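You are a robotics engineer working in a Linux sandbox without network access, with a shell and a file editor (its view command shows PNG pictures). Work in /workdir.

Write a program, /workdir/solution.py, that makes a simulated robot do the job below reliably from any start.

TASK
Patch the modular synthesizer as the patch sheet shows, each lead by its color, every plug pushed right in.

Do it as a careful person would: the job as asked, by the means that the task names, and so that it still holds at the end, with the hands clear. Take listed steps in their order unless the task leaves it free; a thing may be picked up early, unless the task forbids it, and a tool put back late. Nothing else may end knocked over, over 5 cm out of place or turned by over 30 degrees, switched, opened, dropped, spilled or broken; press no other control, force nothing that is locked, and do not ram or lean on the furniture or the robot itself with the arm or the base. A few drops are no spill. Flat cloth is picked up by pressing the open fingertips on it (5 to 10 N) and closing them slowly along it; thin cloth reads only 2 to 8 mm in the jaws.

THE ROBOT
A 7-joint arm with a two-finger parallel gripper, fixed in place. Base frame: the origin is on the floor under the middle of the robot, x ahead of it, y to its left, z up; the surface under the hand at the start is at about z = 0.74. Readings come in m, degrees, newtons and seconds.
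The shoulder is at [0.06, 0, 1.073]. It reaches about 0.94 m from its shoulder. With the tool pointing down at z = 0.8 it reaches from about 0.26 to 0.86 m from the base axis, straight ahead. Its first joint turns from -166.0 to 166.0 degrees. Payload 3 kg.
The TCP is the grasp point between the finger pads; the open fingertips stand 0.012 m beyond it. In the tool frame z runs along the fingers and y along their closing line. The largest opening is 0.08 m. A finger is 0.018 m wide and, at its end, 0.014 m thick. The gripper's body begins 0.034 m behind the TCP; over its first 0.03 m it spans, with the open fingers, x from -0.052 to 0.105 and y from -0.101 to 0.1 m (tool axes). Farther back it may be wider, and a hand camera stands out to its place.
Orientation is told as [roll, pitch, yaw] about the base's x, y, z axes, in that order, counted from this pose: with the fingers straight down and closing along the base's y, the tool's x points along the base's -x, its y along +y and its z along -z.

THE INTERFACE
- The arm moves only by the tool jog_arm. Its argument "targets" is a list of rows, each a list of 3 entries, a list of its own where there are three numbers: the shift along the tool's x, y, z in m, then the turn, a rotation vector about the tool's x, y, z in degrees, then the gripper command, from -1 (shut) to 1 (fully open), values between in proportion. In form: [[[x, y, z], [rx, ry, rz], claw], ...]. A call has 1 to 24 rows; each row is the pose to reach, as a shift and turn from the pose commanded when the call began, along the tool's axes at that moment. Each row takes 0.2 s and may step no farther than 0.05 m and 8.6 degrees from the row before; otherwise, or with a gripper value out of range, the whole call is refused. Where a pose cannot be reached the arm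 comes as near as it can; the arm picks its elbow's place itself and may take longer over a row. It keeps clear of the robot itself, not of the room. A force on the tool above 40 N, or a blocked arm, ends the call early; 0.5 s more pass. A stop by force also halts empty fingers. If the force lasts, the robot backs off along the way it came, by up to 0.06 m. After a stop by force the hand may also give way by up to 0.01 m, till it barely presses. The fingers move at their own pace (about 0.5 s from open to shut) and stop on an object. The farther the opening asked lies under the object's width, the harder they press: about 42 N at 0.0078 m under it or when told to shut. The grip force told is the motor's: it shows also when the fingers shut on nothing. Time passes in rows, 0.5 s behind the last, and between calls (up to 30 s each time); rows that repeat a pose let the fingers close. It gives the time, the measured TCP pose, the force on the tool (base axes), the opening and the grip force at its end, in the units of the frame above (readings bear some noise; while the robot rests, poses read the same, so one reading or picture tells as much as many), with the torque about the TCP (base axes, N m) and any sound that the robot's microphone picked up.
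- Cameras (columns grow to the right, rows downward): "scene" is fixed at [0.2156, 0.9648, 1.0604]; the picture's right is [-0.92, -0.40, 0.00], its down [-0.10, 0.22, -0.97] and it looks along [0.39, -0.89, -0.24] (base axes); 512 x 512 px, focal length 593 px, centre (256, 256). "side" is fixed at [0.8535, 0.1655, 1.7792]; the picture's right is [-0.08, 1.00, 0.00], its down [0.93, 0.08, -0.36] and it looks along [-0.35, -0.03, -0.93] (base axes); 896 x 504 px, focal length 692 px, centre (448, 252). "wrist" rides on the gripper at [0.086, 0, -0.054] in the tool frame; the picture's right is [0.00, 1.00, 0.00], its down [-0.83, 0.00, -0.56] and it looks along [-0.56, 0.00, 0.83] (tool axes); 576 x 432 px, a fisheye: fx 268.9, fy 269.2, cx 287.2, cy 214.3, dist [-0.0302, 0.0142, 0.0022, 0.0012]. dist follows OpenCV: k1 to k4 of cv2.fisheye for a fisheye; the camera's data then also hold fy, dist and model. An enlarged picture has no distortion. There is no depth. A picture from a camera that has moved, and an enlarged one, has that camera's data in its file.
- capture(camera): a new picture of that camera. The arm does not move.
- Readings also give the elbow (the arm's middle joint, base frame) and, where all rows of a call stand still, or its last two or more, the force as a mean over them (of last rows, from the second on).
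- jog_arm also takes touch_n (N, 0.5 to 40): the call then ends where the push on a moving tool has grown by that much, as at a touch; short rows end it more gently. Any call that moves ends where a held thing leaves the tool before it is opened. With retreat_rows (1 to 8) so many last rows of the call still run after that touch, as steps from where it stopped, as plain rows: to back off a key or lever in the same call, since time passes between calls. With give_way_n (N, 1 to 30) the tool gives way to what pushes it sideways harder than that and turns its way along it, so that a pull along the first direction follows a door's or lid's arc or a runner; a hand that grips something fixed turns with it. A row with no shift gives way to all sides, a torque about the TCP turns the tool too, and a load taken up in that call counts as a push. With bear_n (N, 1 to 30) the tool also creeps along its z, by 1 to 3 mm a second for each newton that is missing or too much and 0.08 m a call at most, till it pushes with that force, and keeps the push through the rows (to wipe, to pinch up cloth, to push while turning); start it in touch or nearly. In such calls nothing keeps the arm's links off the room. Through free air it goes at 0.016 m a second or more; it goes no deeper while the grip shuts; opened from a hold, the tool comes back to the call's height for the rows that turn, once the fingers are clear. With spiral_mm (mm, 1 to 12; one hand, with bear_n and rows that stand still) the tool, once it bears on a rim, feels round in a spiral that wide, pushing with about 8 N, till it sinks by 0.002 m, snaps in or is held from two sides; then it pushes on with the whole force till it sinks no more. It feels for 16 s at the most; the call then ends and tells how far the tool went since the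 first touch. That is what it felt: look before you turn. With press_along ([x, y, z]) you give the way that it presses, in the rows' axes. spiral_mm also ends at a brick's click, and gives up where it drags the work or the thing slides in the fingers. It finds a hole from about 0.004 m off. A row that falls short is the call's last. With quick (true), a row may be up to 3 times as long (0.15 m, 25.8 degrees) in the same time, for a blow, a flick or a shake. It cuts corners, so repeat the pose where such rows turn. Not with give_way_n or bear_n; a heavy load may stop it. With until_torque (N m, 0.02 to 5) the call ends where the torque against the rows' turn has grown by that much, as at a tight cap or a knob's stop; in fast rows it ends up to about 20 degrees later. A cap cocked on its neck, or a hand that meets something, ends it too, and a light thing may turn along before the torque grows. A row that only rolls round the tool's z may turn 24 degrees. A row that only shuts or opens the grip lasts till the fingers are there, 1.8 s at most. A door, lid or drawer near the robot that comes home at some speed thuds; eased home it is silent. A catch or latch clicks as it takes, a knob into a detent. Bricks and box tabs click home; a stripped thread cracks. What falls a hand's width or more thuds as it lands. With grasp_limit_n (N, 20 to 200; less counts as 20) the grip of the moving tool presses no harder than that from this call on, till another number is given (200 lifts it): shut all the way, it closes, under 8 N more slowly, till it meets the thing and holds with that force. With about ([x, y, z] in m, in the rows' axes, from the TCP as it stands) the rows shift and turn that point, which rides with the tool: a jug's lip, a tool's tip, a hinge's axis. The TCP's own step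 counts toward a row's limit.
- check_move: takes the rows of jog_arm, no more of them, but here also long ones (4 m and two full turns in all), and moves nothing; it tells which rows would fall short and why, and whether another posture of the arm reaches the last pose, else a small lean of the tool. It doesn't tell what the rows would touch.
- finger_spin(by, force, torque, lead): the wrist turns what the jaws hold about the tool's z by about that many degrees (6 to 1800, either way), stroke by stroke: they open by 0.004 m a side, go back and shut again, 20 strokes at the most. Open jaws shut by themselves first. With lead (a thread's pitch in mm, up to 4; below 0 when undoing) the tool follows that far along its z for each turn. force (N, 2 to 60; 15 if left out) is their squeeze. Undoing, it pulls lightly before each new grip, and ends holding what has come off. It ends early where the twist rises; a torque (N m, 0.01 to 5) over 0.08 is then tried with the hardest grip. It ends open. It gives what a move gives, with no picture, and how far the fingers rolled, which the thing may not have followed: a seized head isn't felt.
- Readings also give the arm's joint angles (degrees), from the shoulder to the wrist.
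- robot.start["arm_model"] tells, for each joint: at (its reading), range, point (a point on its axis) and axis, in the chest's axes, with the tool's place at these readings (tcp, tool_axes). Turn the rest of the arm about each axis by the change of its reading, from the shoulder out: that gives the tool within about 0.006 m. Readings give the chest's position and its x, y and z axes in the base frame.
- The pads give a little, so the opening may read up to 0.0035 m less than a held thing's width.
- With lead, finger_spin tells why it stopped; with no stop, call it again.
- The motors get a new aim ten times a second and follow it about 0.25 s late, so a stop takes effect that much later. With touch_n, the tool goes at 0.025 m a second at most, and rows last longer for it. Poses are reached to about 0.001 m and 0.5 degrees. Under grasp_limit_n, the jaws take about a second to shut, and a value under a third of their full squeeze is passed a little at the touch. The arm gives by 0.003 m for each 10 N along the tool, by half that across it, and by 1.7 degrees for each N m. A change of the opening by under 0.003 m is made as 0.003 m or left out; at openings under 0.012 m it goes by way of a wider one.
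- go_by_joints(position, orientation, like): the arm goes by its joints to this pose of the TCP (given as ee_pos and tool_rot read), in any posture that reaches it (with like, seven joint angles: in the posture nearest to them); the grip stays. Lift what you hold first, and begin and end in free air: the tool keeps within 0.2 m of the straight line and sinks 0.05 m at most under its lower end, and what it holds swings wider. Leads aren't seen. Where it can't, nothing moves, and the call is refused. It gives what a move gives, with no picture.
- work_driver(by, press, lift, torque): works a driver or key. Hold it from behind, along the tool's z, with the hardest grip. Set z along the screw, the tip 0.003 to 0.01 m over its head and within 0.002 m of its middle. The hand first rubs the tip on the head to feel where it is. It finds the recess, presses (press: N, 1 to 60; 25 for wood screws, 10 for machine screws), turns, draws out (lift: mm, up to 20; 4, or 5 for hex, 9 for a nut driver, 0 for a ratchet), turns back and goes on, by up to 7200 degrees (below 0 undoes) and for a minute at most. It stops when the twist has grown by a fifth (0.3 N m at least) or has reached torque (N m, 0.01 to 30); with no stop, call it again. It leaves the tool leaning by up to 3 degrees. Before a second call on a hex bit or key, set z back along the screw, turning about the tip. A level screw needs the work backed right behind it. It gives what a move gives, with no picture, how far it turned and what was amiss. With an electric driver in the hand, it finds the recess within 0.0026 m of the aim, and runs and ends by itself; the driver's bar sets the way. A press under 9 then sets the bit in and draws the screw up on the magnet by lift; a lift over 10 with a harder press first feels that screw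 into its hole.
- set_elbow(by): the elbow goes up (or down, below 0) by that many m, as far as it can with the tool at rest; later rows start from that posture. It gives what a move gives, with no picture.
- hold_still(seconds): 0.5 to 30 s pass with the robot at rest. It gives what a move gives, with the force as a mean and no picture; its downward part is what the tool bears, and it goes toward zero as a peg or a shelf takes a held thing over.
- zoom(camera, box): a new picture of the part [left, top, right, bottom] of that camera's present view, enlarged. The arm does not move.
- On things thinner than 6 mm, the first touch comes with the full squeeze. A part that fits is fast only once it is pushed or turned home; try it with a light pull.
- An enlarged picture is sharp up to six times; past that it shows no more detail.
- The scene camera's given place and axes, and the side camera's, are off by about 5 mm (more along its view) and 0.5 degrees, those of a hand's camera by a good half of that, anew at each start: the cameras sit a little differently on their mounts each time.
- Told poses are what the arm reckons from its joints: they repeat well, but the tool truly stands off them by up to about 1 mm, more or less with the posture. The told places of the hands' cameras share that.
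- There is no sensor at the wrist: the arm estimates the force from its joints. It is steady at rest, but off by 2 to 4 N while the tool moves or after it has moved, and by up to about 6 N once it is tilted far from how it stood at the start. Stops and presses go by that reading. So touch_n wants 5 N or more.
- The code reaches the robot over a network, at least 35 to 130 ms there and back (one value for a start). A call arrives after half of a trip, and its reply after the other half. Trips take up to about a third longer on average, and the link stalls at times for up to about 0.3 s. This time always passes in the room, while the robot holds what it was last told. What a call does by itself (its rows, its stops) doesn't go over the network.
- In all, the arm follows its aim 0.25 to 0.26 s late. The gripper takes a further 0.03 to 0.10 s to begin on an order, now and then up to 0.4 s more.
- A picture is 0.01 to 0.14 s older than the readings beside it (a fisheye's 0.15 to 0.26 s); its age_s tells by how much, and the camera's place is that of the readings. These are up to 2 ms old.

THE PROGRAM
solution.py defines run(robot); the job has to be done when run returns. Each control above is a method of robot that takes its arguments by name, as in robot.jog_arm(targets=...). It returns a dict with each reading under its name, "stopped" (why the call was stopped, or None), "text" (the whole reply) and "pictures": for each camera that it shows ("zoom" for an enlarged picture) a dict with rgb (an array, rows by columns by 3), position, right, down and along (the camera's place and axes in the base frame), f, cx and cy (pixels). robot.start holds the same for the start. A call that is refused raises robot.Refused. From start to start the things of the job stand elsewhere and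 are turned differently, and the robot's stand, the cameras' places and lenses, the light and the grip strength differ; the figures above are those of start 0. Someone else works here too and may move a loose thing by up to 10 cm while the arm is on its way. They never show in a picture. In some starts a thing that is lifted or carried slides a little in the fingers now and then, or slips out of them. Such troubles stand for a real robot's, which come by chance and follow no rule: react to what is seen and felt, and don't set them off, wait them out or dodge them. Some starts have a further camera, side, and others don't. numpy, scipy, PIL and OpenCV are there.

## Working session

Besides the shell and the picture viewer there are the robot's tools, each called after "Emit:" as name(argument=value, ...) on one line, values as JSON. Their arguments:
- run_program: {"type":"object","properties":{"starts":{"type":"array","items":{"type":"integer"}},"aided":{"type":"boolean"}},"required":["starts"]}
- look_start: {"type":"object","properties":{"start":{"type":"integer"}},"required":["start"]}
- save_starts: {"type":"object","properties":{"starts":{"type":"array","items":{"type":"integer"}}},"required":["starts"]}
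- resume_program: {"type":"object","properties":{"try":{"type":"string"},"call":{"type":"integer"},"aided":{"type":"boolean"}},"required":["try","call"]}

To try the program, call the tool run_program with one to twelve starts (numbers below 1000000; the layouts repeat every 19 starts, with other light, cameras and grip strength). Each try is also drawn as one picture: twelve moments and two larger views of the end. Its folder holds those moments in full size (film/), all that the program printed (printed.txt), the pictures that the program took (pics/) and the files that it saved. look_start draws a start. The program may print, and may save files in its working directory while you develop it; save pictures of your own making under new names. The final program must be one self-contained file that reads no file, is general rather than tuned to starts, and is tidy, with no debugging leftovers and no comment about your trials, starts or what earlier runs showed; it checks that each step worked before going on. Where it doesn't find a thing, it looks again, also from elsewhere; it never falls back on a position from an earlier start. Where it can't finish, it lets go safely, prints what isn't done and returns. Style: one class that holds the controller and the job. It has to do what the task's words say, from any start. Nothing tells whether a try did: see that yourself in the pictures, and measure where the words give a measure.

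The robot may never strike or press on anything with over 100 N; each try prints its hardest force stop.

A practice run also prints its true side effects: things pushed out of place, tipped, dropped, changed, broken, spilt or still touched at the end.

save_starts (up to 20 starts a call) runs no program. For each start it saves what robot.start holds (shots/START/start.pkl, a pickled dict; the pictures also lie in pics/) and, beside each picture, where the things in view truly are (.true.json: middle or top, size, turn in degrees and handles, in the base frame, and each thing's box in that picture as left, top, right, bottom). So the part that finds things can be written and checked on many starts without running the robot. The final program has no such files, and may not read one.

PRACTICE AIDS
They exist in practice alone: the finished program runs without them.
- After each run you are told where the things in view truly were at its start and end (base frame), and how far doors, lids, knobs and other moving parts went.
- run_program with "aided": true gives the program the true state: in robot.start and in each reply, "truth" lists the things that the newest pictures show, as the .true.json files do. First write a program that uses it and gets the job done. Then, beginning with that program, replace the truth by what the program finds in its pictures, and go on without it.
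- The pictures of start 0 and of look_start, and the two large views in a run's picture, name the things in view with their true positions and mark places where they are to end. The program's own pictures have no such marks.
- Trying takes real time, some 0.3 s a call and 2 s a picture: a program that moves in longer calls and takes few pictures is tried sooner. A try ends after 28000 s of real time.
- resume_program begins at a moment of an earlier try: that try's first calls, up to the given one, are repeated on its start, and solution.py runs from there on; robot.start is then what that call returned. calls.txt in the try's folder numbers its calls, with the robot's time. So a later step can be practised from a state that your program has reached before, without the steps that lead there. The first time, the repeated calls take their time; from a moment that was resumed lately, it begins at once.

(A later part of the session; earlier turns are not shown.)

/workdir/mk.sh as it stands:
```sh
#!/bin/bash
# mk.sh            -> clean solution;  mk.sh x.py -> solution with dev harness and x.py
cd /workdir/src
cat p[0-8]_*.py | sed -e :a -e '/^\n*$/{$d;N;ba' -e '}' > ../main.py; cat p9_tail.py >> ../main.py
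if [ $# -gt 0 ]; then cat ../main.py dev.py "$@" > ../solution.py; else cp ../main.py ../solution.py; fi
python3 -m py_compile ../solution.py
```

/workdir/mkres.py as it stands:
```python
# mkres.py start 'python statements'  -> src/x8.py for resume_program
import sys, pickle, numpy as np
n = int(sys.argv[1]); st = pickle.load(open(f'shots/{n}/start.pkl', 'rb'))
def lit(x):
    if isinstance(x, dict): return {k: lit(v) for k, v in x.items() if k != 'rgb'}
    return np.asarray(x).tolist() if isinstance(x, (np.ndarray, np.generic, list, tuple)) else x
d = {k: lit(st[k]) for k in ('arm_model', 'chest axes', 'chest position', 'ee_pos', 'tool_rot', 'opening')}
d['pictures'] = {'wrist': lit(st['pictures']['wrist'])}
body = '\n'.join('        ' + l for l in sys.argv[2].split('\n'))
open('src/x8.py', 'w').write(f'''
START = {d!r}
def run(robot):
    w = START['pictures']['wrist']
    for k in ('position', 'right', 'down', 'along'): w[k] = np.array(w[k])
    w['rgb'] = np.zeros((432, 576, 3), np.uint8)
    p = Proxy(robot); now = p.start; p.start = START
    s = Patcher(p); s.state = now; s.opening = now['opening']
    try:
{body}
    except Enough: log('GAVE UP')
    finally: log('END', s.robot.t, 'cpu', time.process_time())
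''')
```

```bash
cd /workdir; f=$(ls -d runs/*_start950014 | tail -1)/log.txt; echo $f; sed 's/ q\[[^]]*\]//' $f | cut -c1-150 | head -70
python3 mkres.py 203 "s.opening = 0.0; log(now['text'][:900]); back = s.level(np.radians(52))
if s.state['wrist_force'][2] < -6: s.jog(s.pose[0] - 0.01 * s.UP, step=0.002, touch_n=7)
s.set_opening(s.GAP); s.capture(); s.jog(s.pose[0] - 0.01 * back); s.capture(); s.jog(s.pose[0] + 0.1 * s.UP)"; ./mk.sh x8.py
```

```text
runs/061_start950014/log.txt
   [2] zoom
sight_hole ('FILTER IN', [-0.4, -0.1, -0.2]) 
   [3] zoom
sight_tip True 
cable_over True 
   [4] jog t528.0 p[0.3064, 0.3745, 0.8242] r[-0.2, -45.2, 44.7] F[0.9, -2.6, 5.3] op0.0109 
   [5] jog t530.0 p[0.3149, 0.3837, 0.8232] r[-0.2, -45.2, 44.7] F[0.5, -5.0, 0.9] op0.0109 
   [6] jog t532.7 p[0.2986, 0.3664, 0.8226] r[-0.2, -45.2, 45.2] F[2.9, -3.4, 2.2] op0.0109 
   [7] jog t534.5 p[0.3071, 0.3742, 0.8224] r[0.5, -45.4, 44.2] F[1.1, -5.2, 1.8] op0.0109 
   [8] jog t535.6 p[0.3068, 0.375, 0.8244] r[0.5, -45.4, 44.2] F[2.3, -4.3, 0.5] op0.0109 
   [9] jog t536.8 p[0.3063, 0.3741, 0.8227] r[0.5, -45.4, 44.2] F[2.9, -4.6, 2.6] op0.0109 
   [10] jog t539.7 p[0.3067, 0.3746, 0.8151] r[0.4, -45.7, 44.2] F[1.7, -6.6, 8.5] op0.0109 
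feel_for (True, [0, -46, -1]) 
   [11] jog t542.3 p[0.3068, 0.3748, 0.8101] r[0.4, -46.0, 44.3] F[1.9, -6.5, 14.9] op0.0109 
   [12] jog t544.4 p[0.3065, 0.3742, 0.8076] r[0.3, -46.2, 44.4] F[3.3, -7.1, 24.0] op0.0109 
   [13] jog t546.0 p[0.3066, 0.3743, 0.8075] r[0.3, -46.5, 44.5] F[4.1, -7.1, 31.6] op0.0109 
   [14] jog t546.9 p[0.3066, 0.3742, 0.8075] r[0.3, -46.7, 44.4] F[5.3, -3.2, 31.8] op0.0109 
   [15] jog t547.8 p[0.3062, 0.3739, 0.8071] r[0.3, -46.7, 44.4] F[6.6, -2.3, 31.5] op0.0109 
   [16] jog t548.8 p[0.3059, 0.3736, 0.8066] r[0.3, -46.7, 44.5] F[8.2, 2.0, 31.3] op0.0109 
   [17] jog t550.1 p[0.306, 0.3737, 0.8067] r[0.3, -46.3, 44.5] F[1.9, -7.4, 28.8] op0.0109 
   [18] jog t551.1 p[0.3064, 0.3743, 0.8056] r[0.2, -46.1, 44.5] F[0.0, -9.8, 27.5] op0.0109  heard: snap
rock True 
   [19] jog t552.4 p[0.3064, 0.3742, 0.8051] r[0.2, -46.3, 44.5] F[0.2, -8.5, 32.7] op0.0109 
   [20] jog t553.5 p[0.3067, 0.3744, 0.8052] r[0.5, -45.5, 44.2] F[-1.4, -7.2, 11.3] op0.0109 
push True 
plug_in (np.True_, True) 
   [21] jog t555.7 p[0.3051, 0.3751, 0.8073] r[0.7, -45.4, 44.2] F[-1.7, -2.1, 2.2] op0.0221 
   [22] jog t557.1 p[0.2873, 0.3549, 0.8299] r[0.4, -45.5, 44.2] F[1.6, -4.4, 0.6] op0.0228 
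   [23] jog t558.6 p[0.2824, 0.3526, 0.9198] r[0.4, -45.3, 44.2] F[2.2, -2.8, 1.0] op0.0228 
   [24] jog t559.8 p[0.3207, 0.3997, 0.9798] r[0.4, -45.3, 44.2] F[3.0, -2.2, 2.6] op0.0228 
unfold True 
   [25] go_ t560.7 p[0.32, 0.4, 0.9999] r[0.4, -45.4, 44.2] F[2.9, -1.9, -0.2] op0.0228 
   [26] go_ t563.4 p[0.3401, 0.3457, 1.2369] r[-51.5, -69.6, 94.2] F[1.5, -3.9, 0.7] op0.0228 
   [27] go_ t566.3 p[0.29, 0.3093, 0.9975] r[-4.2, -25.1, 63.7] F[3.3, -0.7, 0.8] op0.0228 
   [28] go_ t567.7 p[0.2748, 0.3072, 0.9057] r[-0.2, -23.0, 62.1] F[1.5, -2.3, 1.2] op0.0228 
   [30] zoom
stands_in (('red', 'FILTER IN'), 3.23) 
cable_at ('FILTER IN', True) 
   [31] jog t570.4 p[0.2745, 0.3076, 0.9056] r[-0.2, -23.1, 62.1] F[1.8, -2.1, 1.2] op0.0228 
   [32] go_ t571.8 p[0.2889, 0.3096, 0.9976] r[-4.1, -25.1, 63.9] F[3.8, -1.3, 0.2] op0.0228 
   [33] go_ t573.9 p[0.3533, 0.4208, 1.0621] r[-22.4, -46.2, 66.1] F[0.5, -2.4, 1.2] op0.0228 
   [34] go_ t575.8 p[0.3876, 0.3878, 1.0683] r[-24.5, -35.1, 50.3] F[1.6, -2.0, 1.7] op0.0228 
   [35] go_ t577.8 p[0.2914, 0.3602, 0.9998] r[-0.3, -8.5, 44.8] F[1.7, -1.8, 1.5] op0.0228 
   [36] go_ t579.0 p[0.2919, 0.3596, 0.9049] r[-0.2, -8.8, 44.7] F[1.6, -1.1, 1.3] op0.0228 
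   [37] jog t583.2 p[0.3118, 0.3804, 0.8343] r[0.2, -8.5, 45.1] F[0.1, -2.2, 2.8] op0.0228 
   [38] jog t584.5 p[0.3118, 0.3803, 0.8343] r[0.3, -8.5, 45.1] F[0.6, -2.4, 2.6] op0.0043 
   [39] jog t587.5 p[0.3124, 0.3812, 0.8332] r[0.2, -9.0, 45.1] F[-0.7, -8.6, 27.2] op0.0044 
   [40] jog t588.6 p[0.3121, 0.3809, 0.8332] r[0.2, -8.8, 45.0] F[2.1, -4.5, 11.1] op0.0044 
push True 
   [41] jog t590.4 p[0.3119, 0.3808, 0.8332] r[0.3, -8.7, 45.0] F[0.5, -1.7, 1.2] op0.0223 
   [42] jog t592.2 p[0.2918, 0.3599, 0.9026] r[0.1, -8.2, 45.0] F[2.2, -1.2, -0.4] op0.0224 
press_home  
   [eased] 0.011 [-0.1, 1.5]
   [43] go_ t593.4 p[0.2448, 0.3506, 0.9107] r[0.1, -23.0, 27.5] F[2.8, -2.0, 0.9] op0.0224 
   [45] zoom
stands_in (('red', 'FILTER IN'), 3.39) 
cable_at ('FILTER IN', True) 
   [46] go_ t596.4 p[0.244, 0.3502, 0.9999] r[0.3, -22.9, 27.6] F[1.3, -2.2, 0.4] op0.0224 
   [47] go_ t598.4 p[0.2794, 0.4119, 1.0939] r[23.7, -41.9, 31.3] F[1.8, -3.0, 2.1] op0.0224 
   [48] go_ t600.3 p[0.3242, 0.3669, 1.0734] r[13.9, -47.2, 31.9] F[2.2, -5.2, 0.6] op0.0224 
   [49] go_ t602.4 p[0.2545, 0.3228, 0.9997] r[0.0, -23.0, 44.9] F[1.4, -1.6, 2.3] op0.0224 
   [50] go_ t604.2 p[0.2541, 0.3231, 0.9054] r[-0.3, -23.0, 44.9] F[2.1, -2.7, 0.5] op0.0224 
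   [52] zoom
stands_in (('red', 'FILTER IN'), 3.45) 
cable_at ('FILTER IN', True) 
   [53] go_ t607.3 p[0.2539, 0.3237, 0.9997] r[-0.2, -23.0, 44.8] F[2.0, -2.1, 0.7] op0.0224 
   [54] go_ t609.2 p[0.3612, 0.3681, 1.1] r[-10.9, -56.9, 72.6] F[2.4, -4.9, 0.8] op0.0224 
   [55] go_ t611.1 p[0.3065, 0.2979, 0.9994] r[0.0, -22.9, 85.1] F[0.8, -1.8, 1.3] op0.0224 
   [56] go_ t612.4 p[0.3065, 0.2976, 0.906] r[0.0, -22.9, 84.7] F[1.4, -1.8, 1.2] op0.0224 
   [58] zoom
```

Emit:
resume_program(try="059_start203", call=218)

```text
start 203: the program ran to its end; ended at 300 s after 6 calls; force stops 1, the hardest at 75 N; side effects: none; picture: runs/062_start203/film.png
truly, at the start (base frame, m): yellow patch lead middle [0.406, 0.302, 0.743]; yellow patch plug middle [0.345, 0.213, 0.746], turned -24.0 degrees; yellow patch plug middle [0.38, 0.198, 0.746], turned -24.0 degrees; green patch lead middle [0.057, 0.693, 0.743]; green patch plug middle [-0.031, 0.631, 0.746], turned -45.0 degrees; green patch plug middle [-0.005, 0.604, 0.746], turned -45.0 degrees; red patch lead middle [0.475, 0.189, 0.743]; red patch plug middle [0.408, 0.104, 0.746], turned -29.0 degrees; red patch plug middle [0.441, 0.086, 0.746], turned -29.0 degrees; blue patch lead middle [0.071, 0.548, 0.743]; blue patch plug middle [-0.01, 0.476, 0.746], turned -38.0 degrees; blue patch plug middle [0.02, 0.452, 0.746], turned -38.0 degrees; purple patch lead middle [0.677, 0.155, 0.743]; purple patch plug middle [0.571, 0.134, 0.746], turned -69.0 degrees; purple patch plug middle [0.584, 0.099, 0.746], turned -69.0 degrees; modular synthesizer middle [0.341, 0.43, 0.77], turned -39.0 degrees
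truly, at the end (base frame, m): yellow patch lead middle [0.367, 0.186, 0.749]; yellow patch plug middle [0.335, 0.093, 0.746], turned -37.0 degrees; yellow patch plug middle [0.364, 0.149, 0.752], turned -38.0 degrees; green patch lead middle [0.057, 0.693, 0.743]; green patch plug middle [-0.031, 0.631, 0.746], turned -45.0 degrees; green patch plug middle [-0.005, 0.604, 0.746], turned -45.0 degrees; red patch lead middle [0.475, 0.189, 0.743]; red patch plug middle [0.408, 0.104, 0.746], turned -29.0 degrees; red patch plug middle [0.441, 0.086, 0.746], turned -29.0 degrees; blue patch lead middle [0.071, 0.548, 0.743]; blue patch plug middle [-0.01, 0.476, 0.746], turned -38.0 degrees; blue patch plug middle [0.02, 0.452, 0.746], turned -38.0 degrees; purple patch lead middle [0.677, 0.155, 0.743]; purple patch plug middle [0.571, 0.134, 0.746], turned -69.0 degrees; purple patch plug middle [0.584, 0.099, 0.746], turned -69.0 degrees; modular synthesizer middle [0.323, 0.428, 0.77], turned -42.0 degrees
```

```bash
cd /workdir; cp solution_final_059.py solution.py; f=$(ls -d runs/*_start203 | tail -1)/log.txt; echo $f; sed 's/ q\[[^]]*\]//' $f | cut -c1-260
```

```text
runs/062_start203/log.txt
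t: 293.1
ee_pos: [0.4164, 0.2374, 0.7812]
tool_rot: [0.0, 0.0, 47.3]
wrist_force: [4.1, -11.4, -11.6]
torque: [0.07, -0.1, 0.02]
opening: 0.014
grip_force: 34.7
joint angles: [-10.6, 24.8, 35.6, 145.9, -47.2, 19.5, 20.6]
elbow: [0.2591, 0.011, 1.332]
joints allow a turn about the tool's z of: [180.0, -240.0]
chest position: [0.0003, -0.0002, 1.0729]
chest axes: [[1.0, 0.0, -0.0002], [0.0, 1.0, 0.0001], [0.0002, -0.0001, 1.0]]
stops so far: 1, the hardest at 75 N
   [1] jog t294.9 p[0.4165, 0.2367, 0.7724] r[0.0, -0.1, 47.4] F[4.5, -10.6, -7.2] op0.014 
   [2] jog t297.3 p[0.4164, 0.2367, 0.773] r[0.0, 0.1, 47.6] F[1.3, -0.6, -0.5] op0.023 
   [3] capture
   [4] jog t298.2 p[0.4079, 0.2336, 0.7691] r[0.0, 0.1, 47.6] F[0.6, 0.0, 0.4] op0.023 
   [5] capture
   [6] jog t299.8 p[0.4076, 0.2329, 0.869] r[0.1, -0.1, 47.2] F[0.2, -0.6, -0.3] op0.023 
END 299.8 cpu 0.533489771
```

```bash
cd /workdir; cmp solution.py solution_final_059.py && echo "solution.py = validated build"; ls runs/061_start950014/pics | grep png | head -20; ls runs/061_start950014/film
```

```text
solution.py = validated build
421_zoom.png
422_zoom.png
450_zoom.png
466_zoom.png
473_zoom.png
480_zoom.png
487_zoom.png
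495_zoom.png
00_0s.png
01_25s.png
02_63s.png
03_86s.png
04_112s.png
05_144s.png
06_203s.png
07_253s.png
08_320s.png
09_396s.png
10_546s.png
11_639s.png
```

```bash
cd /workdir && cmp solution.py solution_final_059.py && echo same && python3 -c "import ast;ast.parse(open('solution.py').read());print('parses')" && wc -l solution.py && grep -nE "open\(|np\.load|pickle|imwrite|truth" solution.py | head
```

```text
same
parses
1758 solution.py
```

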